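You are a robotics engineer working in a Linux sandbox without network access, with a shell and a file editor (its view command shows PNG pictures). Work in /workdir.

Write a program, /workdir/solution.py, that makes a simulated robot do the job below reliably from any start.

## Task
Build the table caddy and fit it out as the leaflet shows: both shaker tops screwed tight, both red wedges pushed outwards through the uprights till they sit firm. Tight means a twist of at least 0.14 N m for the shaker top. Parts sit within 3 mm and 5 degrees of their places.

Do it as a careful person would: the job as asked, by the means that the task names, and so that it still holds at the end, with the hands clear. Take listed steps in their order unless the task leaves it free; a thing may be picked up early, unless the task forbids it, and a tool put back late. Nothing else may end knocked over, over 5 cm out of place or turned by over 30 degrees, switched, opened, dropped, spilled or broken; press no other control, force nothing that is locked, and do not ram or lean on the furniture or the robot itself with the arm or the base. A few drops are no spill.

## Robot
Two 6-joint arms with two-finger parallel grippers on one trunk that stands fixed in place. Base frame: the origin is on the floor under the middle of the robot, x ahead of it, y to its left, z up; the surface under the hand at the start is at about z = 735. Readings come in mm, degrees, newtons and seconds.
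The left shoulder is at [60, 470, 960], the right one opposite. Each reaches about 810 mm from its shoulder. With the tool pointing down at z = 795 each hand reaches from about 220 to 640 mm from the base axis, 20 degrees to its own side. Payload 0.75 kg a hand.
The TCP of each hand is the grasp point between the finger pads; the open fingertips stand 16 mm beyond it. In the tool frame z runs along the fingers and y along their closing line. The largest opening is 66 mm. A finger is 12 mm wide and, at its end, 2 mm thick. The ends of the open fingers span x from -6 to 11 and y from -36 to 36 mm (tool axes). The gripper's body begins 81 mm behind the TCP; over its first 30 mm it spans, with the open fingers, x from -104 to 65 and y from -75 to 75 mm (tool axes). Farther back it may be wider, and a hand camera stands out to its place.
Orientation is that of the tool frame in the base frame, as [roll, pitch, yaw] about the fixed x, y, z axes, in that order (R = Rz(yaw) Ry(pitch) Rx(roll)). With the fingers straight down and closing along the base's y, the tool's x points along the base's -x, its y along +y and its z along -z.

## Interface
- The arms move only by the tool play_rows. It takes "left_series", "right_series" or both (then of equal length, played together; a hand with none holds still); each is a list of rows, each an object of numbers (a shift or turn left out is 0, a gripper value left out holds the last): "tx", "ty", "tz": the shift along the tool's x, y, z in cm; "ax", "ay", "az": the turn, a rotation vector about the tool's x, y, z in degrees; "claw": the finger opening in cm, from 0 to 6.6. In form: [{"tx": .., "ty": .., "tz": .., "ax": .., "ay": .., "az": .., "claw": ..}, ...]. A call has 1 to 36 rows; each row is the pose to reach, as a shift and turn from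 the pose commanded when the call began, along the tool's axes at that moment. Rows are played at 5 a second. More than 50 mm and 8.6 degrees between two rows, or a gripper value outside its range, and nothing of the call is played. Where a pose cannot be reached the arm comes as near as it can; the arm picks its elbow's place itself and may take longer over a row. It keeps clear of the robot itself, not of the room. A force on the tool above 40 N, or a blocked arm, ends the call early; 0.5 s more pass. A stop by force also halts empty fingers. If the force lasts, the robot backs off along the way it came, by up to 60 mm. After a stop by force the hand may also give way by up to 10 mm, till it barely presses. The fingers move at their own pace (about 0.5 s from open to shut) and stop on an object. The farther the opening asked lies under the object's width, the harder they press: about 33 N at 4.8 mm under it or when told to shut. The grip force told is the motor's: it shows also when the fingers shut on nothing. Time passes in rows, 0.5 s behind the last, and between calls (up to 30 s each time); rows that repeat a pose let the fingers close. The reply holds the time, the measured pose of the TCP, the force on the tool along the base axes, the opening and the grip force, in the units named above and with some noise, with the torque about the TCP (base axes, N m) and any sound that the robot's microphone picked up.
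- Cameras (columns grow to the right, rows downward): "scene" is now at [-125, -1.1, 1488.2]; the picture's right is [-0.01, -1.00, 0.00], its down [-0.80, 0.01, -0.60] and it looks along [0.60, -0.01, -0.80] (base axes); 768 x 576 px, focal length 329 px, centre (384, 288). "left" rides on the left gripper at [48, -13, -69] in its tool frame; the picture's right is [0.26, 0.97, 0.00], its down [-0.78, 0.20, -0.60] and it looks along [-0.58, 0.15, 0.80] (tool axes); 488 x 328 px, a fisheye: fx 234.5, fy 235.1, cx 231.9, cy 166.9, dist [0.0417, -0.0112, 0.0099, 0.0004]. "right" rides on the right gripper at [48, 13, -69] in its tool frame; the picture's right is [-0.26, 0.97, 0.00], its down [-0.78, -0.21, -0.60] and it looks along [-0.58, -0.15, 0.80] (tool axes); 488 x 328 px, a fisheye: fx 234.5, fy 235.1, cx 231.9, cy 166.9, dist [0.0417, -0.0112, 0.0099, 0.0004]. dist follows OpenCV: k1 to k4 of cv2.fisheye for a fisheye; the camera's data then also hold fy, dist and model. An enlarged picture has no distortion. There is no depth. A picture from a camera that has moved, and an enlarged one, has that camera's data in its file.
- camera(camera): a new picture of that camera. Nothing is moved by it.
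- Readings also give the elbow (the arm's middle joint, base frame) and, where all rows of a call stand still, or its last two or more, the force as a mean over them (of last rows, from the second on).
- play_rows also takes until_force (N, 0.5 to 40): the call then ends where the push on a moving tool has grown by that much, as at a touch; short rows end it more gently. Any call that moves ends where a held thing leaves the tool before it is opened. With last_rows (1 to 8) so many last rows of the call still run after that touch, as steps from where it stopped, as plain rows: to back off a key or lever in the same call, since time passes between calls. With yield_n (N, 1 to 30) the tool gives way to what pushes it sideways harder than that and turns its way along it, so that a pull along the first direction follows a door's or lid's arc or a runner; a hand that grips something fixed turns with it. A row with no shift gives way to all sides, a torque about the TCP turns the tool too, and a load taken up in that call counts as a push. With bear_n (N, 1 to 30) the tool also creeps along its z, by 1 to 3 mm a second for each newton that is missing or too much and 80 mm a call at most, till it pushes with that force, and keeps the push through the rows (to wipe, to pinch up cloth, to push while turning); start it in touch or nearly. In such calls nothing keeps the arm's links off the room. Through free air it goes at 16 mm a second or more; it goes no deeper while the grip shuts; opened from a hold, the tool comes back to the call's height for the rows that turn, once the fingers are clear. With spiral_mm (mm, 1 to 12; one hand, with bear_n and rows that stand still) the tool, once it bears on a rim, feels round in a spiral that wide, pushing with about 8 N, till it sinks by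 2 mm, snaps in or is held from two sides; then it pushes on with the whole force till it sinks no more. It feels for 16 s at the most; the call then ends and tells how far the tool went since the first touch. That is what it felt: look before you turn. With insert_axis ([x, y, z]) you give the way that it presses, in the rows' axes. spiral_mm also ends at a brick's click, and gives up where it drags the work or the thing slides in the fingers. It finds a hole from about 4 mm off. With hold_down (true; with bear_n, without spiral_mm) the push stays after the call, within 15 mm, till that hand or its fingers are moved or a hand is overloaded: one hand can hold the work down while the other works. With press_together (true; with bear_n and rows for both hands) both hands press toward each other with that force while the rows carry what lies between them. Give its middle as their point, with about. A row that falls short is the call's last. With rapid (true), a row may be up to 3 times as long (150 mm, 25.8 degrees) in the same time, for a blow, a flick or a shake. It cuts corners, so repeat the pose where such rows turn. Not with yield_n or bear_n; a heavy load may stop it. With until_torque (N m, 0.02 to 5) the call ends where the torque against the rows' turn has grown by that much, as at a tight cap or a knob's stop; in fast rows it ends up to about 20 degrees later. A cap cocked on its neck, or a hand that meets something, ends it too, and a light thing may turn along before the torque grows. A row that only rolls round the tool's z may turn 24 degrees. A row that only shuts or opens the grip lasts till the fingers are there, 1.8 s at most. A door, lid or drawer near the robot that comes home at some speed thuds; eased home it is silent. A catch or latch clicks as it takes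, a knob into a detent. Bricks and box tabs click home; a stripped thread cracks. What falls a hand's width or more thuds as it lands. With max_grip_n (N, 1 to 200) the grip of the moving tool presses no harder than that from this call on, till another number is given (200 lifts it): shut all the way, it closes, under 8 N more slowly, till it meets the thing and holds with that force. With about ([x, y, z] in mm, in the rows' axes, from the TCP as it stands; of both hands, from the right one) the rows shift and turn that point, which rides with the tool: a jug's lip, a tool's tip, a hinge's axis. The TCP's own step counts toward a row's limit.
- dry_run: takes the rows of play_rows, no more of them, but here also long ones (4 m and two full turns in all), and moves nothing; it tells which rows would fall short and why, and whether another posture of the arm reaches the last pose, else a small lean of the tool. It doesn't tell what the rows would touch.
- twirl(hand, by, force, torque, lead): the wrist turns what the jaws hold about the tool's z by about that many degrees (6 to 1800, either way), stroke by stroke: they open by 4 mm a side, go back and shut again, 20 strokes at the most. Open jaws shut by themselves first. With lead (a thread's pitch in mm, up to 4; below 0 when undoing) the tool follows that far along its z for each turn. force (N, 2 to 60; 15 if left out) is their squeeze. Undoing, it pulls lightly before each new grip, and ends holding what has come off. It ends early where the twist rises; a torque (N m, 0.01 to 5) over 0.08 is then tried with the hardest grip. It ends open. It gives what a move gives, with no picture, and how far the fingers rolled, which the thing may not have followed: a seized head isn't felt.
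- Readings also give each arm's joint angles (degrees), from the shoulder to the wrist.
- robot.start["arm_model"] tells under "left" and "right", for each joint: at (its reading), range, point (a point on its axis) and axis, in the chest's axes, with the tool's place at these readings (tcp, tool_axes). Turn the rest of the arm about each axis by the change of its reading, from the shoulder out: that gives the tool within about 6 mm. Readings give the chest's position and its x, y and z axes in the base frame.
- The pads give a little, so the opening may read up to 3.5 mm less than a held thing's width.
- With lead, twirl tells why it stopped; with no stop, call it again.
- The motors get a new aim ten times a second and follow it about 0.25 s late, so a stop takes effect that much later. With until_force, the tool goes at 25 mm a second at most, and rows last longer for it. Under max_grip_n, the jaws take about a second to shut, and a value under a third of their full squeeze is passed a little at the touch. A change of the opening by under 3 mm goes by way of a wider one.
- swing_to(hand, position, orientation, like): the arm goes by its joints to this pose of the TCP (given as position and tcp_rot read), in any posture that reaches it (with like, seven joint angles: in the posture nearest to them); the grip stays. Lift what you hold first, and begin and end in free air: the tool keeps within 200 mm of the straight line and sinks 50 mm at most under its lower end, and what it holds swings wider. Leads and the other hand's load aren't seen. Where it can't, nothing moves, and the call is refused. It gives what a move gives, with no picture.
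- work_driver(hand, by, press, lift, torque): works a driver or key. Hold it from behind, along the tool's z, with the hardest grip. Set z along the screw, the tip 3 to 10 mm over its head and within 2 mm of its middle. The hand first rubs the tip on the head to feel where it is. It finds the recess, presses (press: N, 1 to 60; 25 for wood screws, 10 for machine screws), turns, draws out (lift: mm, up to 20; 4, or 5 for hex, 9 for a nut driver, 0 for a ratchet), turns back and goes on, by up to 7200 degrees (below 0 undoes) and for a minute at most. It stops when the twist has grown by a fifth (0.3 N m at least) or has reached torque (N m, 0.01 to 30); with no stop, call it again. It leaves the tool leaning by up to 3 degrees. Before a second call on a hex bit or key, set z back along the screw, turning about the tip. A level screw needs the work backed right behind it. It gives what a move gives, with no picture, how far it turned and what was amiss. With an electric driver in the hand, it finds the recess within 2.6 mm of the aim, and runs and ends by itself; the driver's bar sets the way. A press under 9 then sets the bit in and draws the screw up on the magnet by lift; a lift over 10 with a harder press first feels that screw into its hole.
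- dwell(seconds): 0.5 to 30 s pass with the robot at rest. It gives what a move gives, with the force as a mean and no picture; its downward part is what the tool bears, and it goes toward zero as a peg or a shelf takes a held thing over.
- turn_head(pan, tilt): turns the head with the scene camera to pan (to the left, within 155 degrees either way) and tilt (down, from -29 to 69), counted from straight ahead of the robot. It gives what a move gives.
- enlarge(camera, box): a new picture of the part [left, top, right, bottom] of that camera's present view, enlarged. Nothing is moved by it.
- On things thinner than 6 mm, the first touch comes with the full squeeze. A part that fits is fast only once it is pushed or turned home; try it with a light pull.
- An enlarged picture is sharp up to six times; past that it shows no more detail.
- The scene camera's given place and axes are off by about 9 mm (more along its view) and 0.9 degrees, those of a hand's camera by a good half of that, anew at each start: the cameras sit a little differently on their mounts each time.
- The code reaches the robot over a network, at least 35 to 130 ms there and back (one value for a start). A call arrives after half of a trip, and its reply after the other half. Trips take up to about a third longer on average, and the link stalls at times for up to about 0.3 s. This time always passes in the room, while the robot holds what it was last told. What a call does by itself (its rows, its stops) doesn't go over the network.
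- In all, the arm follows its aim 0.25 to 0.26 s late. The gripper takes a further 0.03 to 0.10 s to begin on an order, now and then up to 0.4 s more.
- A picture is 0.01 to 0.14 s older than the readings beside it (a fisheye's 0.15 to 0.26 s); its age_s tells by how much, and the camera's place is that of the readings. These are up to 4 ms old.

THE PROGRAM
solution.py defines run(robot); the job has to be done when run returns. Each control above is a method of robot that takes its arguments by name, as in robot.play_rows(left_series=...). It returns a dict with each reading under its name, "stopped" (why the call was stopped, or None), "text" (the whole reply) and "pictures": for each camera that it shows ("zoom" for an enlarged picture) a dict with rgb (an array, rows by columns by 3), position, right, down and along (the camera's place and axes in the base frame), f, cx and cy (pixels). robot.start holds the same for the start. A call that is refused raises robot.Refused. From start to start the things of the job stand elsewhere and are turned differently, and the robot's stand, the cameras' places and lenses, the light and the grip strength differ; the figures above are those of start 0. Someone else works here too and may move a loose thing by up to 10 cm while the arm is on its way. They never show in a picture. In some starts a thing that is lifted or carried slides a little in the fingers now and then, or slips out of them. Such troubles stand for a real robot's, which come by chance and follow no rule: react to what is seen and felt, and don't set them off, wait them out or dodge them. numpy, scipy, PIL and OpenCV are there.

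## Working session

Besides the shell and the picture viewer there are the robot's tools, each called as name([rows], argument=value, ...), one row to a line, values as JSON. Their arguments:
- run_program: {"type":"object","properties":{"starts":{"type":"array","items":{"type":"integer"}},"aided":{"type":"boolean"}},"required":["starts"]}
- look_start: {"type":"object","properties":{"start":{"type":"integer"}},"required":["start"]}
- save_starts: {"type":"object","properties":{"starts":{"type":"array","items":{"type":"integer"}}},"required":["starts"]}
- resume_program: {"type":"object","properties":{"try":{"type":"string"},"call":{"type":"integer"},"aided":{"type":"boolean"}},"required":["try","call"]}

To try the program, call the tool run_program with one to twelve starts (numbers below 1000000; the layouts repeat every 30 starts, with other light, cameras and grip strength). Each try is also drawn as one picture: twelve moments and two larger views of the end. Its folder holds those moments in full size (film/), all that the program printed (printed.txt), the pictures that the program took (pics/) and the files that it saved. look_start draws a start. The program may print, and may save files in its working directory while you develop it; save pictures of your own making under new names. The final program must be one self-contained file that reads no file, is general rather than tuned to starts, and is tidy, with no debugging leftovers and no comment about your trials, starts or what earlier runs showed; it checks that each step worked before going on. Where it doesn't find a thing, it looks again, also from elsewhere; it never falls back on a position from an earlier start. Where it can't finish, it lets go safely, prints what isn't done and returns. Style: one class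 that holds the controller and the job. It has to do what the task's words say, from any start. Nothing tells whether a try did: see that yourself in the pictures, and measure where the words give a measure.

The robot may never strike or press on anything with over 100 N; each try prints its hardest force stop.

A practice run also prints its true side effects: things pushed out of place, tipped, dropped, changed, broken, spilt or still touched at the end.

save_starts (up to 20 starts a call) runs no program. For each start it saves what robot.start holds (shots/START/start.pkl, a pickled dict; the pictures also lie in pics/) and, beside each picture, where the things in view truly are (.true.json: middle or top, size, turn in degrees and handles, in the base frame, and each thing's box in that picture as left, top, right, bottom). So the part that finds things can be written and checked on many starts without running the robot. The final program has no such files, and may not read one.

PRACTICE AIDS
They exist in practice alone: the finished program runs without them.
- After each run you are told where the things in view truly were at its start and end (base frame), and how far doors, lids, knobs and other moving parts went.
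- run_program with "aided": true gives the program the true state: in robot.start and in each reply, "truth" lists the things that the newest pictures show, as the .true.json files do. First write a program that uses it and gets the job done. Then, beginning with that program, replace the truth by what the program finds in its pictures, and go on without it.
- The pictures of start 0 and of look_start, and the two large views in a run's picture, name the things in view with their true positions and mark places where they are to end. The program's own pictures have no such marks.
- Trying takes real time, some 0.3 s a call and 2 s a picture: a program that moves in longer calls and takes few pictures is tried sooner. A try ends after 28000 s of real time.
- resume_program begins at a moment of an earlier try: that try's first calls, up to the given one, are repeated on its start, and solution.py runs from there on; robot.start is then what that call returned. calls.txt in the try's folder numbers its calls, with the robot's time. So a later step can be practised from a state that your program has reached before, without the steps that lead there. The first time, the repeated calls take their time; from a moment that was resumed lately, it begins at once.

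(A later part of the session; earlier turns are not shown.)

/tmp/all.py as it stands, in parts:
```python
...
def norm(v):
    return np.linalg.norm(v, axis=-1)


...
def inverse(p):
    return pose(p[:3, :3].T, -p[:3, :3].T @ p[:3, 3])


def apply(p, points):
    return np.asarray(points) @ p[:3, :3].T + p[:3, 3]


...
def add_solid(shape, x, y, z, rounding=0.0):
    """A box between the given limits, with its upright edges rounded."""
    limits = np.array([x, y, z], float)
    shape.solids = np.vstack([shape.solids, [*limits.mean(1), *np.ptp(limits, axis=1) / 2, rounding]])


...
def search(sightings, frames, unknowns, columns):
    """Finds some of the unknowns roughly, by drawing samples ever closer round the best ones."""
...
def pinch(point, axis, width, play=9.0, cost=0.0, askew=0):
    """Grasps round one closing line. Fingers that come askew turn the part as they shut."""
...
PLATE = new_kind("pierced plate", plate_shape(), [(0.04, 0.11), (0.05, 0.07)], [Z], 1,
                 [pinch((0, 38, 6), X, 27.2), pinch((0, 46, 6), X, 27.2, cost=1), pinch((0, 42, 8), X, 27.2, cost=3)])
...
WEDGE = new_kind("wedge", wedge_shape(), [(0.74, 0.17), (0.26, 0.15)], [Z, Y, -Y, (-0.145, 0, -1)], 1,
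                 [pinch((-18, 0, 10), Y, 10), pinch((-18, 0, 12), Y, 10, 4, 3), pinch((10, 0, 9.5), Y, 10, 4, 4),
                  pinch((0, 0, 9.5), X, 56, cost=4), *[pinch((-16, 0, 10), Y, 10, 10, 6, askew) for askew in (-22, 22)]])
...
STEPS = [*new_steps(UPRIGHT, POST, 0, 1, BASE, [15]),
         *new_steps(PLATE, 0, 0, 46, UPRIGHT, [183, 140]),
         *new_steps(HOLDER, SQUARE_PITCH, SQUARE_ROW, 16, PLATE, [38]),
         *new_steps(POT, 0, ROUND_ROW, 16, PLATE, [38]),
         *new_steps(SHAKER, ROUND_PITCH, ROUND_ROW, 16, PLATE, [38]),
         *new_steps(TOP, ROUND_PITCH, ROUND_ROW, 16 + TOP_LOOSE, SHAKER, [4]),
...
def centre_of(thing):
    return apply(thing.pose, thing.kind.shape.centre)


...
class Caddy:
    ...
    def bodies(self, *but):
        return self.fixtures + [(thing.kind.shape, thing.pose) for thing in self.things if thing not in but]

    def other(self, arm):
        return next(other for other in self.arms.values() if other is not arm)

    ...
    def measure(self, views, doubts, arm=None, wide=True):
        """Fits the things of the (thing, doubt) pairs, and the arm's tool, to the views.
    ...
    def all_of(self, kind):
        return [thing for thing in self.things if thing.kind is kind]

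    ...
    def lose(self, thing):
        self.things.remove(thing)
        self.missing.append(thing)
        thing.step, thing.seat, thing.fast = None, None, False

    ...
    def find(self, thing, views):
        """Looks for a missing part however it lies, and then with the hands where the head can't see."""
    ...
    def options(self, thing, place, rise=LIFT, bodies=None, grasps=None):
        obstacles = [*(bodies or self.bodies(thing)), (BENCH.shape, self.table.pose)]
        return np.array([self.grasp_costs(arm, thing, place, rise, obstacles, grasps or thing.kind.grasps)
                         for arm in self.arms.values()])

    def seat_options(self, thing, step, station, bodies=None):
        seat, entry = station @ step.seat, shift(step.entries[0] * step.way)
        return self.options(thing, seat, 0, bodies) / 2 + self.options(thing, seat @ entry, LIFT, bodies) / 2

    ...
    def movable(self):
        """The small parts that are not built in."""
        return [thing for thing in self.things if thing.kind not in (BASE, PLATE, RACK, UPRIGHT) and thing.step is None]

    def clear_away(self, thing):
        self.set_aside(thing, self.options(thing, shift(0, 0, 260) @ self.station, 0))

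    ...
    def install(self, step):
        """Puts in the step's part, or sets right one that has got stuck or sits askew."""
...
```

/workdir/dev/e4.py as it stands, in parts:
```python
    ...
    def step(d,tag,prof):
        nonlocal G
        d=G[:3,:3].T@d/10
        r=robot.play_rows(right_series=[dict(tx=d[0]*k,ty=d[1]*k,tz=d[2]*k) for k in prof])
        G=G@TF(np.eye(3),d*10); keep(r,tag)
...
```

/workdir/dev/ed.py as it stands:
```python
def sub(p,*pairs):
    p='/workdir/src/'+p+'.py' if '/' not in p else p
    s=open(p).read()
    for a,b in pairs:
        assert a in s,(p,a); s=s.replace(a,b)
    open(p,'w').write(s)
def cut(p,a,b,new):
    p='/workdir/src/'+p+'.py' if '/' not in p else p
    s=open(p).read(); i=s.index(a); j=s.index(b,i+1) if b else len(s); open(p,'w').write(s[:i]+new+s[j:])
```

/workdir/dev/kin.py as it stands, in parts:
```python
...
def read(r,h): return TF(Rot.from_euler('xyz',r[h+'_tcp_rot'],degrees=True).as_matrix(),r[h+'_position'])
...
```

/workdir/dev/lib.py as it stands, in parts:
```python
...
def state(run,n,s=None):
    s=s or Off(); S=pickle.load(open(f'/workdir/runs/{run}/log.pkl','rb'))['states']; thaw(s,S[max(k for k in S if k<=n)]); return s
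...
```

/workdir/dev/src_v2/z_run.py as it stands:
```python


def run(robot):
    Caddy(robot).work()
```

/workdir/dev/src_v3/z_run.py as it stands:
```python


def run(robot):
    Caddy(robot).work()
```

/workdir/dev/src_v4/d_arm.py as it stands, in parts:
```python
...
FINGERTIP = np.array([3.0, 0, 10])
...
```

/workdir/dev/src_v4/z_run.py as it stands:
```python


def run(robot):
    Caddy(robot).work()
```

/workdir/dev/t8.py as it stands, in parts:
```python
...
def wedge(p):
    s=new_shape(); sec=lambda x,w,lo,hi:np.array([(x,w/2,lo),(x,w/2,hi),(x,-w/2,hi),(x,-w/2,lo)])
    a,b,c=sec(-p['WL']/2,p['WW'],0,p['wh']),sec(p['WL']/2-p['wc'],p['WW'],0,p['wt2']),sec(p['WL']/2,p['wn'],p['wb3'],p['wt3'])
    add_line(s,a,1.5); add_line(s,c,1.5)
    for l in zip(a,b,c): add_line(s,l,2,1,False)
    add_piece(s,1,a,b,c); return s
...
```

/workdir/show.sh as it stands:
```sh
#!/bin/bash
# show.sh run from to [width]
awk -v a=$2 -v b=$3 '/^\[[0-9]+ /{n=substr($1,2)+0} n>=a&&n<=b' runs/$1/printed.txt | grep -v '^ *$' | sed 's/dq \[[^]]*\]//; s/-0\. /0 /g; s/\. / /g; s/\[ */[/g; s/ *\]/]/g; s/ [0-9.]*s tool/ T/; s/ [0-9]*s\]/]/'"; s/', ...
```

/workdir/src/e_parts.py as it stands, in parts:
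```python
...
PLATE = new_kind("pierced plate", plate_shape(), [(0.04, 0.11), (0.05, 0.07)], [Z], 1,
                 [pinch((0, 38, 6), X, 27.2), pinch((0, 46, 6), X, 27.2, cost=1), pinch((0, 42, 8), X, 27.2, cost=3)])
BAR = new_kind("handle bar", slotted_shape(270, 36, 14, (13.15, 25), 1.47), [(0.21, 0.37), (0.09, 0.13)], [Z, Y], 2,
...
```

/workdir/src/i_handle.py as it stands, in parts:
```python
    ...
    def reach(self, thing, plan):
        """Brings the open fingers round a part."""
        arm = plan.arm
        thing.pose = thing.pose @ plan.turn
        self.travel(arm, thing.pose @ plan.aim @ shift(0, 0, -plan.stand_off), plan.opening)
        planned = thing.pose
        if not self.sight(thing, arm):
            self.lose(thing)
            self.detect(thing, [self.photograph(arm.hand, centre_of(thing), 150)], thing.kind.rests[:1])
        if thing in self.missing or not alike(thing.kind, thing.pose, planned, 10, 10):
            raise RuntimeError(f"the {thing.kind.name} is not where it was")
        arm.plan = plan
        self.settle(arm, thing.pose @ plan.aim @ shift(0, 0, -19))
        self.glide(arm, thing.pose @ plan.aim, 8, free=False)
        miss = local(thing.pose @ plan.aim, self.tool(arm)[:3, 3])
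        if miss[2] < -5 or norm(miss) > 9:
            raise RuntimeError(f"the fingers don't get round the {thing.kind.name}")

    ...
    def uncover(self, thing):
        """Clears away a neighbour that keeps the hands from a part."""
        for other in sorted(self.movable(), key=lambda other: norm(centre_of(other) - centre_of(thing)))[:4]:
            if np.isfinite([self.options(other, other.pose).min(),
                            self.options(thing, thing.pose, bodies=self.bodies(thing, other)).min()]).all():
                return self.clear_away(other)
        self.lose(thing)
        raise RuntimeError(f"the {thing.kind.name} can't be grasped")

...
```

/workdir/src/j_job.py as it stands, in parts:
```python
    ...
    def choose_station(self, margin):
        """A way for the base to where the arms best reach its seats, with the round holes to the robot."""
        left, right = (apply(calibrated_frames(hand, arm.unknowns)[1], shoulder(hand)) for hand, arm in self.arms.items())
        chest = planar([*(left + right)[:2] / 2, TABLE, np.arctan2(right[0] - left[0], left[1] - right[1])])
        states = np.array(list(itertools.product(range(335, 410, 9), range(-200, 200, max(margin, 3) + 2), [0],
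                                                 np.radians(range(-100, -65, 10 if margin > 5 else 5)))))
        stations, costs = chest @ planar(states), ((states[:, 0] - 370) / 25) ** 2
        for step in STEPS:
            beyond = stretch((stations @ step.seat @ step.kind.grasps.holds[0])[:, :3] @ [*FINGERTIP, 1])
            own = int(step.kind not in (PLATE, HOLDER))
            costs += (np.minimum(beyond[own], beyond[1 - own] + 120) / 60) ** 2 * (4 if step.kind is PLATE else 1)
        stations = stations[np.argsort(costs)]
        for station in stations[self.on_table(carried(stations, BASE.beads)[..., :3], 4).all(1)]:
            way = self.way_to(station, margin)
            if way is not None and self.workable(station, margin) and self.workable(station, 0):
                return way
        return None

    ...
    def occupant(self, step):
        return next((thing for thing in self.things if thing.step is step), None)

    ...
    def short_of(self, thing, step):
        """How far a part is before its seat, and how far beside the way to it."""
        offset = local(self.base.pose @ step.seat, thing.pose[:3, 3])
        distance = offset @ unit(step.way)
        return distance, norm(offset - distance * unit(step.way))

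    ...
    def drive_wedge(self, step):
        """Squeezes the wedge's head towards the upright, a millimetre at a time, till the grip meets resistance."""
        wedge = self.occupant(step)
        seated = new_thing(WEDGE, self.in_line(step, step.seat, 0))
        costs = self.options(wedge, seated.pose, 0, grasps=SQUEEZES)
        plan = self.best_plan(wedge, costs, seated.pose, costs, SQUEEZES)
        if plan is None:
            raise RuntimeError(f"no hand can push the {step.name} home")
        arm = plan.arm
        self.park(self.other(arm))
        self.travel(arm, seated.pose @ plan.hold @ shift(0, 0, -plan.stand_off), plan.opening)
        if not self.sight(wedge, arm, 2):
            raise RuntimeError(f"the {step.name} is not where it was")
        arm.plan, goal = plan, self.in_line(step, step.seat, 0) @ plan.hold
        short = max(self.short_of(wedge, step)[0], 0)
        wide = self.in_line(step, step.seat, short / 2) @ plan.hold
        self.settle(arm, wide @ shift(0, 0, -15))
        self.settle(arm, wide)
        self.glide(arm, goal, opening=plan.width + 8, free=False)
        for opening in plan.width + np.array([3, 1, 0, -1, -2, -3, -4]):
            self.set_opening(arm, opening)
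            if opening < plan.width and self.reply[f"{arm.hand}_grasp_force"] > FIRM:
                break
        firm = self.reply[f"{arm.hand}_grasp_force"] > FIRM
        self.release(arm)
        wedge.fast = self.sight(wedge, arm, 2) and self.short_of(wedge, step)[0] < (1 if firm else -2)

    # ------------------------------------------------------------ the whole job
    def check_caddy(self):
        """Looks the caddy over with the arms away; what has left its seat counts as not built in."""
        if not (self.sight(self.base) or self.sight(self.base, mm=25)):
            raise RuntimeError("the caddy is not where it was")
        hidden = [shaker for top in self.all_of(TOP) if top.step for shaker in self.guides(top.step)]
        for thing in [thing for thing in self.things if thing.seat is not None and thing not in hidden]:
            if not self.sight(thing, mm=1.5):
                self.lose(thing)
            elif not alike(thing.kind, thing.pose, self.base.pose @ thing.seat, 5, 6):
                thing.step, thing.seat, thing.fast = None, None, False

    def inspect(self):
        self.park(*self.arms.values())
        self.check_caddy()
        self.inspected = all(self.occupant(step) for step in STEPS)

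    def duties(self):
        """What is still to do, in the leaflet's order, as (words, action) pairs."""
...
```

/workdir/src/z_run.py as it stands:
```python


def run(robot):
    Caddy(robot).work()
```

```bash
cd /workdir; ./show.sh 035_start53 198 340 200 | grep -E "\[sl\]|grip 0" | sed -E 's/m[0-9.]+ n[0-9]+ s[0-9.]+ T [^|]*//' | head -24
```

```text
[198] measure [sl] | pierced plate m0.92 n701 [2 -0.1 -9 0.2 -11.1 -0.2]
[202] measure [sl] | pierced plate m0.93 n770 [0 -0.3 -1.3 0 -1.7 0.1]
[209] measure [sl] | pierced plate m0.91 n1087 [1 0.4 0.1 0 0 0.1]
[219] measure [sl] | pierced plate m0.91 n930 [0 0 -0.1 0 0 0]
[225] grip 0 w 26.9 F 20.0
[228] measure [sl] | pierced plate m0.91 n710 [2.4 0.3 -8.6 0.6 -10.8 -0.3]
[232] measure [sl] | pierced plate m0.92 n907 [1.8 -0.2 -10.2 -0.2 -12.4 0.1]
[238] measure [sl] | pierced plate m0.90 n1263 [1.1 0.6 0.1 0 -0.1 0.1]
[248] measure [sl] | pierced plate m0.91 n936 [0.1 0.1 -0.1 0 0 0]
[252] grip 0 w 26.9 F 20.3
[255] measure [sl] | pierced plate m0.92 n711 [1.4 0.4 -7.7 0.7 -9.9 -0.3]
[259] measure [sl] | pierced plate m0.92 n901 [1.7 -0.2 -9.7 -0.1 -11.9 0]
[265] measure [sl] | pierced plate m0.91 n1244 [1.2 0.3 0.2 0 -0.1 -0.3]
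[275] measure [sl] | pierced plate m0.91 n976 [-0.1 0 0 0 0.1 0]
[280] grip 0 w 26.9 F 20.2
[283] measure [sl] | pierced plate m0.92 n710 [1.5 0.3 -7.6 0.6 -9.3 -0.4]
[287] measure [sl] | pierced plate m0.92 n895 [1.4 -0.3 -9.3 -0.1 -11.7 0]
[294] measure [sl] | pierced plate m0.91 n1241 [0.9 -0.4 0 0 0 -0.1]
[304] measure [sl] | pierced plate m0.91 n963 [0.1 0.1 -0.2 0 0 0]
[308] grip 0 w 26.9 F 19.2
[311] measure [sl] | pierced plate m0.91 n712 [1.7 0.2 -6.7 0.3 -9.2 -0.5]
[315] measure [sl] | pierced plate m0.92 n895 [1.5 -0.2 -9.7 -0.1 -11.7 0.2]
[321] measure [sl] | pierced plate m0.90 n1248 [1.6 -1 0.1 0 0 -0.1]
[331] measure [sl] | pierced plate m0.91 n958 [0 0 -0.1 0 0.1 0]
```

```bash
cd /workdir && cat > dev/platetilt.py <<'EOF'
import re,glob,sys
for run in sorted(sum([glob.glob('runs/'+a+'*') for a in sys.argv[1:]],[])):
    t=open(run+'/printed.txt').read(); i=t.find('>> install pierced plate')
    if i<0: continue
    t=t[i:]; t=t[t.find('grip 0'):]; t=t[:t.find('>> release')]
    F=re.search(r'F (\S+)',t)[1]; out=[]
    for m in re.finditer(r'\[\d+ (\d+)s\] measure.*?pierced plate m\S+ n\d+ \[(.*?)\]',t):
        v=[float(x) for x in m[2].split()]; out.append('%ss:%.1f,%.1f'%(m[1],v[3],v[4]))
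    print(run[5:],F,*out)
EOF
python3 dev/platetilt.py 033 035 | sort -k2 -n | cut -c1-150
```

```text
035_start53 19.9 332s:0.2,-11.1 335s:0.0,-1.7
033_start25 20.6 376s:-0.1,-0.3 383s:-0.0,-0.1 388s:-0.1,-0.1 395s:0.0,-0.0 399s:-0.0,-0.1 406s:0.1,-0.1 419s:-0.1,-0.1
035_start50 21.7 351s:-0.1,-0.1 357s:-0.8,-3.7 360s:-0.0,-0.1 368s:0.0,-0.0 373s:-0.0,-0.1 377s:0.0,0.0 389s:0.0,0.0
033_start23 25.1 323s:-0.0,-0.3 329s:0.0,-0.2 333s:-0.0,-0.1 337s:0.0,-0.1 343s:0.0,-0.1 348s:0.0,-0.0 362s:0.3,0.2
035_start33 26.2 462s:-0.2,-0.2 469s:0.1,-0.2 474s:-0.1,0.0 483s:-0.0,-0.1 488s:0.0,-0.0 492s:-0.0,-0.0 506s:0.3,0.2
033_start16 26.9 323s:0.0,-0.3 330s:0.0,-0.1 336s:0.0,-0.1 340s:0.0,0.0 345s:-0.0,-0.0 349s:0.0,-0.0 363s:-0.1,-0.0
033_start12 27.3 397s:-0.1,-0.1 403s:0.1,-0.2 407s:-0.0,0.1 411s:0.1,-0.0 415s:0.8,-3.8 419s:0.0,-0.1 432s:0.0,-0.1
035_start46 27.9 371s:-0.2,-0.5 377s:0.4,-3.9 382s:0.0,-0.0 388s:0.0,-0.1 392s:0.1,-0.1 395s:-0.0,0.1 408s:0.0,-0.0
033_start27 28.3 438s:-0.1,-0.2 444s:0.0,-0.1 447s:-0.0,-0.0 454s:-0.0,-0.1 459s:-0.0,-0.1 463s:-0.0,0.0 475s:0.0,-0.0
035_start45 31.8 307s:0.0,-0.1 313s:0.1,-0.1 316s:-0.0,0.0 324s:0.0,-0.1 329s:1.2,-5.1 334s:-0.0,0.1 348s:-0.0,-0.1
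033_start29 32.7 402s:-0.1,-0.2 409s:1.1,-4.9 411s:-0.0,-0.1 416s:-0.0,-0.0 422s:0.0,-0.1 427s:0.1,-0.0 442s:0.0,0.1
033_start21 32.9 379s:0.0,-0.2 386s:-0.1,-0.2 391s:0.0,0.0 400s:-0.0,-0.1 406s:-0.0,-0.1 411s:0.0,-0.0 424s:0.1,0.2
035_start48 32.9 343s:-0.1,0.0 349s:0.0,-0.0 352s:0.1,-0.1 358s:0.0,0.0 364s:-0.0,-0.0 368s:0.1,-0.0 381s:-0.1,-0.0
033_start19 33.0 393s:0.1,-0.3 400s:0.0,-0.2 403s:0.0,-0.1 409s:0.0,0.0 415s:0.0,-0.0 419s:-0.0,-0.0 433s:0.1,0.1
033_start5 33.0 350s:-0.2,-0.4 357s:0.0,-0.2 361s:-0.1,0.0 369s:-0.0,-0.1 375s:-0.0,-0.0 380s:0.0,-0.0 392s:-0.0,-0.1
033_start28 33.1 355s:-0.0,-0.2 361s:0.0,-0.1 366s:0.0,-0.0 371s:0.0,-0.1 376s:0.0,-0.0 382s:0.0,-0.0 395s:-0.0,-0.0
035_start51 33.1 334s:-0.0,-0.3 340s:-0.0,-0.1 345s:0.0,-0.0 353s:-0.0,-0.1 358s:-0.0,-0.1 362s:-0.0,0.0 375s:-0.0,-0.1
035_start54 33.1 377s:-0.0,-0.2 384s:-0.0,-0.1 388s:-0.1,-0.0 392s:-0.0,-0.0 395s:-0.1,0.0 399s:-0.0,0.0 413s:0.1,-0.0
035_start49 33.2 357s:0.0,-0.1 363s:0.1,-0.1 366s:0.0,-0.0 374s:0.0,-0.1 379s:-0.0,-0.1 386s:0.0,-0.1 399s:-0.1,0.1
035_start52 33.2 370s:-0.0,-0.1 376s:0.0,-0.2 383s:-0.0,0.0 387s:0.0,-0.0 394s:0.0,-0.1 398s:0.0,-0.0 412s:0.0,-0.1
033_start2 33.3 358s:-0.0,-0.1 365s:-0.0,-0.0 367s:0.0,-0.1 370s:0.0,-0.0 376s:-0.0,-0.0 379s:0.0,-0.0 392s:-0.0,0.0
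033_start26 33.3 355s:-0.1,-0.1 362s:-0.1,-0.1 364s:0.0,-0.0 368s:-0.1,-0.0 374s:0.0,-0.1 378s:-0.0,0.0 391s:0.0,-0.1
035_start55 33.3 373s:0.0,-0.3 380s:0.0,-0.2 384s:-0.0,-0.0 388s:-0.0,-0.0 395s:-0.0,-0.0 399s:-0.0,-0.0 412s:-0.0,-0.1
035_start47 33.4 345s:-0.1,-0.1 351s:-0.0,-0.1 355s:-0.0,-0.1 363s:-0.0,-0.0 368s:-0.0,-0.0 372s:-0.1,0.0 385s:0.1,-0.1
```

```bash
cd /workdir && cat build.py; grep -n "ROUND_ROW\b.*=\|FINGERTIP =" src/*.py; sed -n 115,135p src/b_shapes.py; cat > /tmp/e1.py <<'EOF'
exec(open('dev/ed.py').read())
sub('e_parts',("[pinch((0, 38, 6), X, 27.2), pinch((0, 46, 6), X, 27.2, cost=1), pinch((0, 42, 8), X, 27.2, cost=3)])",
"[pinch((0, -86.5, 4), Y, 27.5, 6), pinch((0, 38, 6), X, 27.2, cost=8), pinch((0, 44, 7), X, 27.2, cost=10)])"))
sub('j_job',('''                thing.step, thing.seat, thing.fast = None, None, False

''','''                thing.step, thing.seat, thing.fast = None, None, False
            elif thing.kind is WEDGE and self.short_of(thing, thing.step)[0] > 0.7:
                thing.fast = False

'''),
("self.inspected = all(self.occupant(step) for step in STEPS)","self.inspected = len(list(self.duties())) == 1"),
("< (1 if firm else -2)\n","< (0.5 if firm else -2)\n        wedge.seat = inverse(self.base.pose) @ wedge.pose\n"))
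EOF
grep -n "seat" src/j_job.py | grep -i "thing.seat =\|, thing.seat ="
```

```text
import sys,glob,pickle
# build.py final | build.py main_file [run_dir call]
src=''.join(open(f).read() for f in sorted(glob.glob('/workdir/src/[a-y]_*.py')))
if sys.argv[1]=='final': src+=open('/workdir/src/z_run.py').read()
else:
    src+=open('/workdir/dev/spy.py').read()+open(sys.argv[1]).read()
    if len(sys.argv)>2: src+='\nSTATE=%r\n'%pickle.load(open(f'/workdir/runs/{sys.argv[2]}/log.pkl','rb'))['states'][int(sys.argv[3])]
compile(src,'solution.py','exec'); open('/workdir/solution.py','w').write(src)
src/a_geom.py:22:POST, SQUARE_PITCH, SQUARE_ROW, ROUND_PITCH, ROUND_ROW = 108, 46, 57, 66, -56
src/d_arm.py:9:FINGERTIP = np.array([3.0, 0, 10])
def plate_shape():
    shape = board_shape(256, 200, 8, (13.2, 35.2), 1.14)
    add_bore(shape, 16.9, 0, ROUND_ROW, 8, 1.14)
    add_solid(shape, (-128, 128), (-100, 24.6), (0, 8))
    add_solid(shape, (-128, 128), (89.4, 100), (0, 8))
    add_solid(shape, (-13.6, 13.6), (24, 90), (0, 8))
    for side in (-1, 1):
        add_slot(shape, 64.8, 64.8, SQUARE_PITCH * side, SQUARE_ROW, 8, 1.14)
        add_bore(shape, 21.9, ROUND_PITCH * side, ROUND_ROW, 8, 1.14)
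        add_solid(shape, (78.4 * side, 128 * side), (24, 90), (0, 8))
    return shape


def upright_shape():
    def face(half, x):
        return np.array([(x, y, z) for y, z in half] + [(x, -y, z) for y, z in half[::-1]])

    shape = new_shape()
    steps = [[(13.4, 0), (14.9, 1.5), (14.9, 15)], [(21.9, 15), (21.9, 44.8)],
             [(16.9, 44.8), (16.9, 183.6), (15.5, 185)], [(11.9, 185), (11.9, 224.9), (8.9, 227.9)]]
    side, slot = sum(steps, []), [(5.55, 198.2), (5.55, 212.3)]
209:            thing.step, thing.seat = step, inverse(self.base.pose) @ nearest_turn(thing.kind, seat, thing.pose)
```

```bash
cd /workdir && cat > /tmp/e1.py <<'EOF'
exec(open('dev/ed.py').read())
sub('b_shapes',("""    add_solid(shape, (-128, 128), (-100, 24.6), (0, 8))
    add_solid(shape, (-128, 128), (89.4, 100), (0, 8))
""","""    for span in ((-100, -71.8), (-41, 24.6), (89.4, 100)):
        add_solid(shape, (-128, 128), span, (0, 8))
"""),("""        add_solid(shape, (78.4 * side, 128 * side), (24, 90), (0, 8))
""","""        add_solid(shape, (78.4 * side, 128 * side), (24, 90), (0, 8))
        add_solid(shape, (14.5 * side, 128 * side), (-72, -40), (0, 8))
"""))
sub('e_parts',("[pinch((0, 38, 6), X, 27.2), pinch((0, 46, 6), X, 27.2, cost=1), pinch((0, 42, 8), X, 27.2, cost=3)])",
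"[pinch((0, -85.9, 3), Y, 28.2, 7), pinch((0, 38, 6), X, 27.2, cost=8), pinch((0, 44, 7), X, 27.2, cost=10)])"))
sub('j_job',('''                thing.step, thing.seat, thing.fast = None, None, False

''','''                thing.step, thing.seat, thing.fast = None, None, False
            elif thing.kind is WEDGE and self.short_of(thing, thing.step)[0] > 0.7:
                thing.fast = False

'''),
("self.inspected = all(self.occupant(step) for step in STEPS)","self.inspected = all(action == self.inspect for _, action in self.duties())"),
("< (1 if firm else -2)\n","< (0.5 if firm else -2)\n"))
EOF
python3 /tmp/e1.py; cat > /tmp/t1.py <<'EOF'
exec(open('/workdir/dev/lib.py').read())
s=state('035_start53',183); p,=s.all_of(PLATE); G=PLATE.grasps
a=s.options(p,p.pose); b=s.seat_options(p,STEPS[2],s.base.pose)
for k in range(len(G.holds)):
    if G.holds[k][2,2]<0 and (G.widths[k]>28 or np.isfinite(b[:,k]).any()): print(k,apply(G.holds[k],FINGERTIP),G.holds[k][:3,2],G.holds[k][:3,0],'%.1f'%G.costs[k],a[:,k,0],b[:,k,0])
EOF
export OMP_NUM_THREADS=1; python3 /tmp/t1.py; sed -n 95,150p src/d_arm.py
```

```text
4 [  0.  -85.9   3. ] [ 0.5   0.   -0.87] [-0.87  0.   -0.5 ] 1.5 [inf inf] [inf inf]
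5 [  0.  -85.9   3. ] [ 0.34  0.   -0.94] [-0.94  0.   -0.34] 0.0 [3.27  inf] [0.79  inf]
6 [ -0.  -85.9   3. ] [ 0.17  0.   -0.98] [-0.98  0.   -0.17] 0.0 [inf inf] [0.52  inf]
7 [  0.  -85.9   3. ] [ 0.  0. -1.] [-1.  0.  0.] 0.0 [inf inf] [inf 0.4]
8 [  0.  -85.9   3. ] [-0.17  0.   -0.98] [-0.98  0.    0.17] 0.0 [inf inf] [ inf 0.52]
9 [  0.  -85.9   3. ] [-0.34  0.   -0.94] [-0.94  0.    0.34] 0.0 [inf inf] [ inf 0.69]
18 [  0.  -85.9   3. ] [-0.5  -0.   -0.87] [ 0.87  0.   -0.5 ] 1.5 [inf inf] [inf inf]
19 [ -0.  -85.9   3. ] [-0.34 -0.   -0.94] [ 0.94  0.   -0.34] 0.0 [inf inf] [ inf 0.74]
20 [  0.  -85.9   3. ] [-0.17 -0.   -0.98] [ 0.98  0.   -0.17] 0.0 [inf inf] [ inf 0.52]
21 [  0.  -85.9   3. ] [ 0.  0. -1.] [1. 0. 0.] 0.0 [inf inf] [inf 0.4]
22 [  0.  -85.9   3. ] [ 0.17  0.   -0.98] [0.98 0.   0.17] 0.0 [1.78  inf] [0.52  inf]
23 [  0.  -85.9   3. ] [ 0.34  0.   -0.94] [0.94 0.   0.34] 0.0 [inf inf] [0.79  inf]
42 [ 0. 38.  6.] [ 0.    0.34 -0.94] [0.   0.94 0.34] 8.0 [8.79  inf] [ inf 8.89]
43 [ 0. 38.  6.] [ 0.    0.5  -0.87] [0.   0.87 0.5 ] 8.0 [inf inf] [inf 9.5]
49 [ 0. 38.  6.] [-0.    0.5  -0.87] [ 0.   -0.87 -0.5 ] 9.0 [10.51   inf] [  inf 10.51]
50 [-0. 38.  6.] [-0.    0.34 -0.94] [ 0.   -0.94 -0.34] 8.0 [8.69  inf] [ inf 8.82]
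77 [ 0. 44.  7.] [ 0.    0.34 -0.94] [0.   0.94 0.34] 10.0 [10.79   inf] [  inf 10.96]
78 [ 0. 44.  7.] [ 0.    0.5  -0.87] [0.   0.87 0.5 ] 10.0 [inf inf] [ inf 11.5]
79 [ 0. 44.  7.] [ 0.    0.64 -0.77] [0.   0.77 0.64] 10.0 [inf inf] [12.72 12.35]
87 [ 0. 44.  7.] [-0.    0.64 -0.77] [ 0.   -0.77 -0.64] 13.2 [15.58   inf] [16.19 15.58]
88 [ 0. 44.  7.] [-0.    0.5  -0.87] [ 0.   -0.87 -0.5 ] 10.8 [12.34   inf] [  inf 12.29]
89 [-0. 44.  7.] [-0.    0.34 -0.94] [ 0.   -0.94 -0.34] 10.0 [10.59   inf] [  inf 10.98]
        for joints, seen, weight in fixes:
            tool, slope = calibrated(hand, unknowns, joints)
            miss = twist_between(tool, seen)
            weight = weight / (1 + min(stage, 1) * miss @ weight @ miss / 12)
            precision, pull = precision + slope.T @ weight @ slope, pull + slope.T @ weight @ miss
        covariance = np.linalg.inv(precision)
        unknowns = unknowns + covariance @ pull
    return unknowns, covariance


# ---------------------------------------------------------------- collisions

def bead_line(start, end, radius, count):
    return np.c_[np.linspace(start, end, count), np.full(count, radius)]


def finger_beads():
    """Spheres (x, y, z, radius) that cover the finger on the tool's +y side."""
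    rows = []
    for z in (14, 10, 5, -1, -8, -17, -28, -41, -55, -68):
        radius = np.clip(0.6 + 0.185 * (15.4 - z), 1.8, 12.5)
        low = np.interp(z, [-50, 15], [-25, -1.6]) + 0.8 * radius
        high = np.interp(z, [-48, -35, 15], [33, 18, 9]) - 0.8 * radius
        y = 0.105 * (16 - max(z, -55)) + radius - 0.5
        rows.append(bead_line((low, y, z), (high, y, z), radius, 3))
    return np.vstack(rows)


FINGERS = {side: finger_shape(side) for side in (-1, 1)}
FINGER_BEADS = finger_beads()
HAND = {hand: block_shape([(-26, 28), (-77, 77), (-102, -68)], [(-26, 24), (-33, 33), (-220, -100)],
                          [(-113, -24), (-23, 23), (-144, -93)], [(26, 67), (-1 * side, -29 * side), (-92, -72)])
        for hand, side in SIDE.items()}
HAND_BEADS = {hand: np.vstack([*[bead_line((x, -57, -86), (x, 57, -86), 18, 7) for x in (-11, 13)],
                               list(itertools.product((-16, 18), (-67, 67), (-93, -78), [11])),
                               bead_line((0, 0, -122), (0, 0, -195), 42, 3),
                               *[bead_line((-95, y, -112), (-74, y, -124), 24, 2) for y in (-9, 9)],
                               [(-50, 0, -127, 24), (54, -14.5 * side, -77, 18), (36, -9 * side, -88, 12)]])
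              for hand, side in SIDE.items()}
HAND_CAMERA = np.array([[48.0, 0, -69, 0]])
FOREARM_SHAPE = block_shape([(-26, 26), (-52, 52), (-110, 22)], [(-42, 42), (-46, 46), (-330, -110)])
FOREARM_BEADS = np.vstack([*[bead_line((0, y, -85), (0, y, -15), 36, 3) for y in (-26, 26)],
                           bead_line((0, 0, -290), (0, 0, -130), 52, 4)])
UPPER_ARM_SHAPE = block_shape([(-28, 75), (-55, 55), (0, 325)])
JAWS = block_shape([(-26, 34), (-60, 60), (-70, 16)])
TRUNK = block_shape([(-300, 178), (-640, 640), (0, 850)])


def surface_points(shape, step=22.0):
    points = []
    for *box, rounding in shape.solids:
        half = np.array(box[3:])
        grid = np.array(list(itertools.product(*[np.linspace(-h, h, int(2 * h / step) + 2) for h in half])))
        grid = grid[np.isclose(np.abs(grid), half).any(1)]
        if rounding:
            grid[:, :2] *= np.minimum(rounding / (norm(grid[:, :2]) + 1e-9), 1)[:, None]
```

```bash
cd /workdir && cat > dev/m12.py <<'EOF'
def main(s):
    s.install(STEPS[2])
EOF
python3 build.py dev/m12.py 035_start53 183; sed -n 181,185p runs/035_start53/calls.txt
```

```text
181 306.3 s enlarge
182 306.4 s enlarge
183 306.8 s camera
184 306.9 s enlarge
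185 307.1 s enlarge
```

resume_program(try="035_start53", call=183, aided=true)

```text
start 53: the program ran to its end; ended at 380 s after 54 calls; force stops 0; side effects: none; picture: runs/036_start53/film.png
truly, at the start (base frame, mm): caddy base middle [521.0, -29.0, 743.0], turned -90.0 degrees; pierced plate middle [515.0, 250.0, 755.0], turned -90.0 degrees; handle bar middle [305.0, 2.0, 742.0], turned -86.0 degrees; dark upright middle [570.0, -260.0, 852.0], turned -90.0 degrees; red wedge middle [472.0, -337.0, 743.0], turned -84.0 degrees; lacquered holder middle [332.0, 209.0, 794.0], turned -125.0 degrees; spice shaker middle [376.0, -335.0, 772.0], turned -135.0 degrees; dark upright middle [570.0, -340.0, 852.0], turned -90.0 degrees; red wedge middle [675.0, -261.0, 743.0], turned 126.0 degrees; lacquered holder middle [335.0, 359.0, 794.0], turned 67.0 degrees; spice shaker middle [684.0, -343.0, 772.0], turned -72.0 degrees; toothpick pot middle [756.0, -305.0, 766.0], turned 62.0 degrees; shaker top middle [476.0, -522.0, 743.0], turned 40.0 degrees; shaker top middle [389.0, -430.0, 743.0], turned -143.0 degrees
truly, at the end (base frame, mm): caddy base middle [403.0, -27.0, 743.0], turned -91.0 degrees; pierced plate middle [404.0, -27.0, 785.0], turned -91.0 degrees; handle bar middle [615.0, -556.0, 742.0], turned 37.0 degrees; dark upright middle [401.0, -135.0, 850.0], turned 89.0 degrees; red wedge middle [472.0, -337.0, 743.0], turned -84.0 degrees; lacquered holder middle [332.0, 209.0, 794.0], turned -125.0 degrees; spice shaker middle [376.0, -335.0, 772.0], turned -135.0 degrees; dark upright middle [405.0, 81.0, 850.0], turned -91.0 degrees; red wedge middle [675.0, -261.0, 743.0], turned 126.0 degrees; lacquered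 holder middle [335.0, 359.0, 794.0], turned 67.0 degrees; spice shaker middle [684.0, -343.0, 772.0], turned -72.0 degrees; toothpick pot middle [756.0, -305.0, 766.0], turned 62.0 degrees; shaker top middle [476.0, -522.0, 743.0], turned 40.0 degrees; shaker top middle [389.0, -430.0, 743.0], turned -143.0 degrees
                                                                                                                                                                                                                                                                                                                                                                                                                                                                                                                                                                                                                                                                                                                                                                                                                                                                                                                                                                                                                                                                                                                                                                                                                                                                                                                                                                                                                                                                                                                                                                                                                                                                                                                                                                                                                                                                                                                                                                                                                                                                                                                                                                  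                                                                                                                                                                                                                                                                
EVENTS 
END left holder up0.1 up0.1 pl1.0 ho230.9/34 ho310.7/34 po495.3 sh376.3 sh245.4 to478.5 to350.1 ba599.5/52 we-409.2(461.5)/173 we+208.2(298.2)/7 wall 58
```

```bash
cd /workdir && ./show.sh 036_start53 4 60 200 | cut -c1-190; ls runs/036_start53/dbg
```

```text
[4] measure [sss] m0.98 n308 s0.8 0.0s | holder m0.98 n308 [0 0 0 0.1 0 0.1]
[4] measure [sss] m0.99 n605 s0.5 0.0s | holder m0.99 n605 [0 0.1 0 0 0 0]
[4] measure [sss] m0.89 n1690 s0.2 0.1s | pierced plate m0.89 n1690 [0.1 0 0 0 0 0]
[4] measure [sss] m0.97 n408 s0.7 0.0s | base m0.97 n408 [0.1 0.1 -0.1 0 0 0]
[4] measure [sss] m0.95 n321 s0.3 0.0s | shaker m0.95 n321 [0 0 0 0 0 0.]
[4] measure [sss] m0.96 n174 s0.1 0.0s | shaker m0.96 n174 [0 0 0 0 0 0.]
[4] measure [sss] m0.99 n102 s0.4 0.0s | toothpick pot m0.99 n102 [0 0.3 0 0 0 0]
[4] measure [sss] m0.96 n244 s0.1 0.0s | handle bar m0.96 n244 [0 -0.1 0 0 0 0]
[4] measure [sss] m0.95 n102 s0.0 0.0s | shaker top m0.95 n102 [0 0 0 0 0 -0.]
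[4] measure [sss] m0.95 n113 s0.0 0.0s | shaker top m0.95 n113 [0 0 0 0 0 0.]
[4] measure [sss] m0.98 n154 s0.2 0.0s | wedge m0.98 n154 [0 0 0 0 0 0.]
[4] measure [sss] m0.98 n203 s0.3 0.0s | wedge m0.98 n203 [0 0 0 0 0 0.]
[4] >> pick pierced plate
[8] measure [sl] m0.92 n1338 s1.4 T [0.3 0 0.2 0.1 0.1 0] | pierced plate m0.92 n1228 [0.1 0 0 0 0 0]
[13] drive l 6 contact err [-0.8 0.1 -2.2 0 -0.1 -0.2] F [-5.7, 2.2, 1.6] T [-0.02, -0.17, -0.04] w 42.3
[14] grip 0 w 27.3 F 19.7
[17] measure [sl] m0.91 n909 s1.4 T [0.2 -0.1 0.3 0 0.1 0] | pierced plate m0.91 n848 [-0.3 1.2 0 0.1 0.1 0.3]
[20] measure [sl] m0.93 n1231 s1.5 T [0.1 -0.1 -0.3 -0.1 -0.1 0] | pierced plate m0.92 n759 [0.1 -0.2 -0.2 0 0.2 -0.1] | base m0.94 n171 [-0.1 0.2 -0.1 0 0 0] | upright m0.94 n188 [-0.2 0.2 
[20] >> fit_in left pierced plate
[23] measure [sl] m0.93 n1193 s0.8 T [0 0 -0.1 0 0 0] | pierced plate m0.92 n759 [0 0 -0.1 0 0 0] | base m0.92 n178 [-0.1 0 0 0 0 0] | upright m0.96 n167 [0 0 -0.1 0 0 0] | upright m0.96 n84
[28] drive l 6 contact err [0.2 -0.2 -1.7 -0.1 -0.1 0] F [0.7, -2.3, 0.7] T [0.16, 0.18, -0.01] w 26.9
[30] measure [sl] m0.93 n1221 s1.0 T [0 0 -0.1 0 0 0] | pierced plate m0.92 n740 [0 0 -0.1 0 0 0] | base m0.94 n235 [0 0 -0.1 0 0 0] | upright m0.95 n171 [0 0.1 -0.1 0.2 0 -0.1] | upright m0
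[31] drive l 7 contact err [-0.2 0.1 -0.3 -0.3 -0.2 0] F [0.6, -2.0, 1.4] T [0.18, 0.25, -0.01] w 26.9
[36] measure [sl] m0.92 n1201 s0.6 T [0.1 0.1 -0.1 0 0 0] | pierced plate m0.92 n742 [0.1 0.1 -0.1 0 0.1 0] | base m0.95 n242 [0 0 0 0 0 0.] | upright m0.89 n167 [-0.1 -0.1 0 -0.1 0 0] | upr
[38] drive l 6 contact err [0.8 0.5 -1.5 -0.1 0.1 0] F [-0.7, 1.1, -0.4] T [0.09, 0.15, 0.02] w 26.9
[40] measure [sl] m0.92 n1174 s1.1 T [0 0 -0.3 0 0 0] | pierced plate m0.93 n734 [0 0 -0.3 0 0 0] | base m0.95 n228 [0 0.1 0 0 0 0] | upright m0.85 n173 [0.1 -0.1 0.1 -0.1 0 0] | upright m0.
[41] drive l 7 contact err [0.4 -0.3 0.3 0.1 0.1 0] F [0.6, -1.6, 0.2] T [0.13, 0.26, -0.01] w 26.9
[42] drive l 7 contact err [-0.1 -0.2 0.1 0.1 0 -0.2] F [1.0, -1.9, 0.2] T [0.12, 0.21, -0.03] w 26.9
[43] drive l 7 contact err [-0.7 0.1 -0.5 -0.1 0 0] F [0.8, -2.1, -0.1] T [0.19, 0.16, -0.04] w 26.9
[44] drive l 7 contact err [-0.4 -0.1 -0.6 -0.1 0 -0.1] F [1.1, -1.1, 0.2] T [0.15, 0.21, 0.02] w 26.9
[45] drive l 7 contact err [-0.1 0.3 1.2 -0.1 0 -0.3] F [1.1, -2.2, 1.3] T [0.28, 0.06, -0.01] w 26.9
[48] measure [sl] m0.92 n1048 s1.0 T [-0.1 0.1 0 0 0 0] | pierced plate m0.92 n729 [-0.1 0.3 0 0.1 0 0] | base m1.00 n130 [0 -0.2 0 0 -0.1 -0.1] | upright m0.88 n164 [-0.2 -0.2 0 0 0 -0.1] |
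[48] >> release left
[49] grip 42.2 w 42.0 F 0.1
[52] measure [sl] m0.90 n1413 s1.5 T [-0.1 0.3 0.1 0 0 0] | pierced plate m0.91 n1060 [0 -0.1 -0.3 0.1 0.1 -0.1] | base m1.00 n138 [0 0.1 0 0 0 0] | upright m0.87 n183 [0.2 0 0 0 0 0] | upri
[52] enrol pierced plate True [1.2 0.4]
[53] TRUTH base [403 -27 735.] -91 | plate [0 1.] z46.0 y0 t0
[53] SEEN | plate [0.3 1.1 45.6] t0.2
[54] TRUTH base [403 -27 735.] -91 | plate [0 1.] z46.0 y0 t0 | upright [108 -0.1] z1.0 y-180 t0 | upright [-108 0.1] z1.0 y0 t0
[54] SEEN | plate [0.3 1.1 45.6] t0.2 | upright [108.3 -0.1 1] t0.1 | upright [-108.5 0.5 1] t0.2
[54] wall 58 robot 52
EVENTS 
END left holder up0.1 up0.1 pl1.0 ho230.9/34 ho310.7/34 po495.3 sh376.3 sh245.4 to478.5 to350.1 ba599.5/52 we-409.2(461.5)/173 we+208.2(298.2)/7 wall 58
0004.jpg
0008.jpg
0017.jpg
0020.jpg
0023.jpg
0030.jpg
0036.jpg
0040.jpg
0048.jpg
0052.jpg
```

```bash
cd /workdir && cp /tmp/f1 /tmp/f1_old; cp /tmp/f2 /tmp/f2_old; cat > /tmp/e1.py <<'EOF'
exec(open('dev/ed.py').read())
sub('e_parts',("[pinch((0, -85.9, 3), Y, 28.2, 7), pinch((0, 38, 6), X, 27.2, cost=8), pinch((0, 44, 7), X, 27.2, cost=10)])",
"[pinch((0, -85.9, z), Y, 28.2, 7, cost) for z, cost in ((1, 0), (4, 2), (8, 8))])"))
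cut('i_handle','        for other in sorted(self.movable(), key=lambda other: norm(centre_of(other)','        self.lose(thing)\n        raise RuntimeError(f"the {thing.kind.name} can',
'''        near = sorted(self.movable(), key=lambda other: norm(centre_of(other) - centre_of(thing)))[:4]
        near = [other for other in near if np.isfinite(self.options(other, other.pose).min())]
        for gone in [[other] for other in near] + [near]:
            if gone and np.isfinite(self.options(thing, thing.pose, bodies=self.bodies(thing, *gone)).min()):
                return self.clear_away(gone[0])
''')
sub('j_job',(" ** 2 * (4 if step.kind is PLATE else 1)"," ** 2"))
EOF
python3 /tmp/e1.py; export OMP_NUM_THREADS=1; (timeout 560 python3 dev/fake.py "range(0,15)" > /tmp/f1 & timeout 560 python3 dev/fake.py "range(15,30)" > /tmp/f2; wait); cat /tmp/f1 /tmp/f2 | sed -E 's/ [LR]po[0-9] [LR]sh.*//' ; cat dev/feas.py
```

```text
exec(open('/workdir/dev/lib.py').read())
c=stage(Off(),0)
c.table.pose=shift(560,0,TABLE); c.fixtures=[(TRUNK,np.eye(4)),(BACK_OF_TABLE,c.table.pose)]
def row(x,y,h):
    st=shift(x,y,TABLE)@turn(Z,h); c.base.pose=st; c.things=[c.base]; out=[]
    for step in STEPS:
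        t=new_thing(step.kind,shift(0,0,0)); o=c.seat_options(t,step,st).min((1,2))
        out.append(step.kind.name.split()[-1][:2]+('%s%.0f'%('LR'[o.argmin()],o.min()) if np.isfinite(o.min()) else 'XXX'))
        t.pose=st@step.seat@shift(0,0,-5.6*(step.kind is TOP)); c.things.append(t); t.step=step; t.seat=step.seat
        if step.kind is TOP:
            sh,=c.guides(step); obs=c.bodies(t,sh)
            ok=[l for l in (18,15,12,9) if c.pair_of_holds(sh.pose,obs,l)][:1]
            out.append('T%s'%(ok[0] if ok else 'XXX'))
            m=max(c.holds_round(a,sh.pose[:3,3]+(TOP_HOME+14)*Z,range(-30,31,10),STROKE//5,obs).merits.max(initial=-99) for a in c.arms.values())
            out.append('r%.0f'%m)
        if step.kind is WEDGE:
            o=c.options(t,t.pose.copy(),0,grasps=SQUEEZES).min(); out.append('q%.0f'%o)
    return ' '.join('%-5s'%o for o in out)
for a in eval(sys.argv[1]):
    t0=time.time(); print('%-16s'%(a,),row(*a),'%.0f'%(time.time()-t0),flush=True)Traceback (most recent call last):
  File "/workdir/dev/fake.py", line 1, in <module>
    exec(open('/workdir/dev/lib.py').read())
    ~~~~^^^^^^^^^^^^^^^^^^^^^^^^^^^^^^^^^^^^
  File "<string>", line 3, in <module>
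  File "/tmp/all.py", line 872, in <module>
    PLATE = new_kind("pierced plate", plate_shape(), [(0.04, 0.11), (0.05, 0.07)], [Z], 1,
                     [pinch((0, -85.9, z), Y, 28.2, 7, cost) for z, cost in ((1, 0), (4, 2), (8, 8))])
  File "/tmp/all.py", line 866, in new_kind
    kind.grasps = possible_grasps(sum(pinches, []), [(shape, np.eye(4))])
                  ~~~~~~~~~~~~~~~^^^^^^^^^^^^^^^^^^^^^^^^^^^^^^^^^^^^^^^^
  File "/tmp/all.py", line 854, in possible_grasps
    grasps.costs += (50 - clearance(carried(grasps.holds, HAND_CAMERA), part, 50)[:, 0]) / 6
numpy._core._exceptions._UFuncOutputCastingError: Cannot cast ufunc 'add' output from dtype('float64') to dtype('int64') with casting rule 'same_kind'
Traceback (most recent call last):
  File "/workdir/dev/fake.py", line 1, in <module>
    exec(open('/workdir/dev/lib.py').read())
    ~~~~^^^^^^^^^^^^^^^^^^^^^^^^^^^^^^^^^^^^
  File "<string>", line 3, in <module>
  File "/tmp/all.py", line 872, in <module>
    PLATE = new_kind("pierced plate", plate_shape(), [(0.04, 0.11), (0.05, 0.07)], [Z], 1,
  File "/tmp/all.py", line 866, in new_kind
    kind.grasps = possible_grasps(sum(pinches, []), [(shape, np.eye(4))])
                  ~~~~~~~~~~~~~~~^^^^^^^^^^^^^^^^^^^^^^^^^^^^^^^^^^^^^^^^
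  File "/tmp/all.py", line 854, in possible_grasps
    grasps.costs += (50 - clearance(carried(grasps.holds, HAND_CAMERA), part, 50)[:, 0]) / 6
numpy._core._exceptions._UFuncOutputCastingError: Cannot cast ufunc 'add' output from dtype('float64') to dtype('int64') with casting rule 'same_kind'
```

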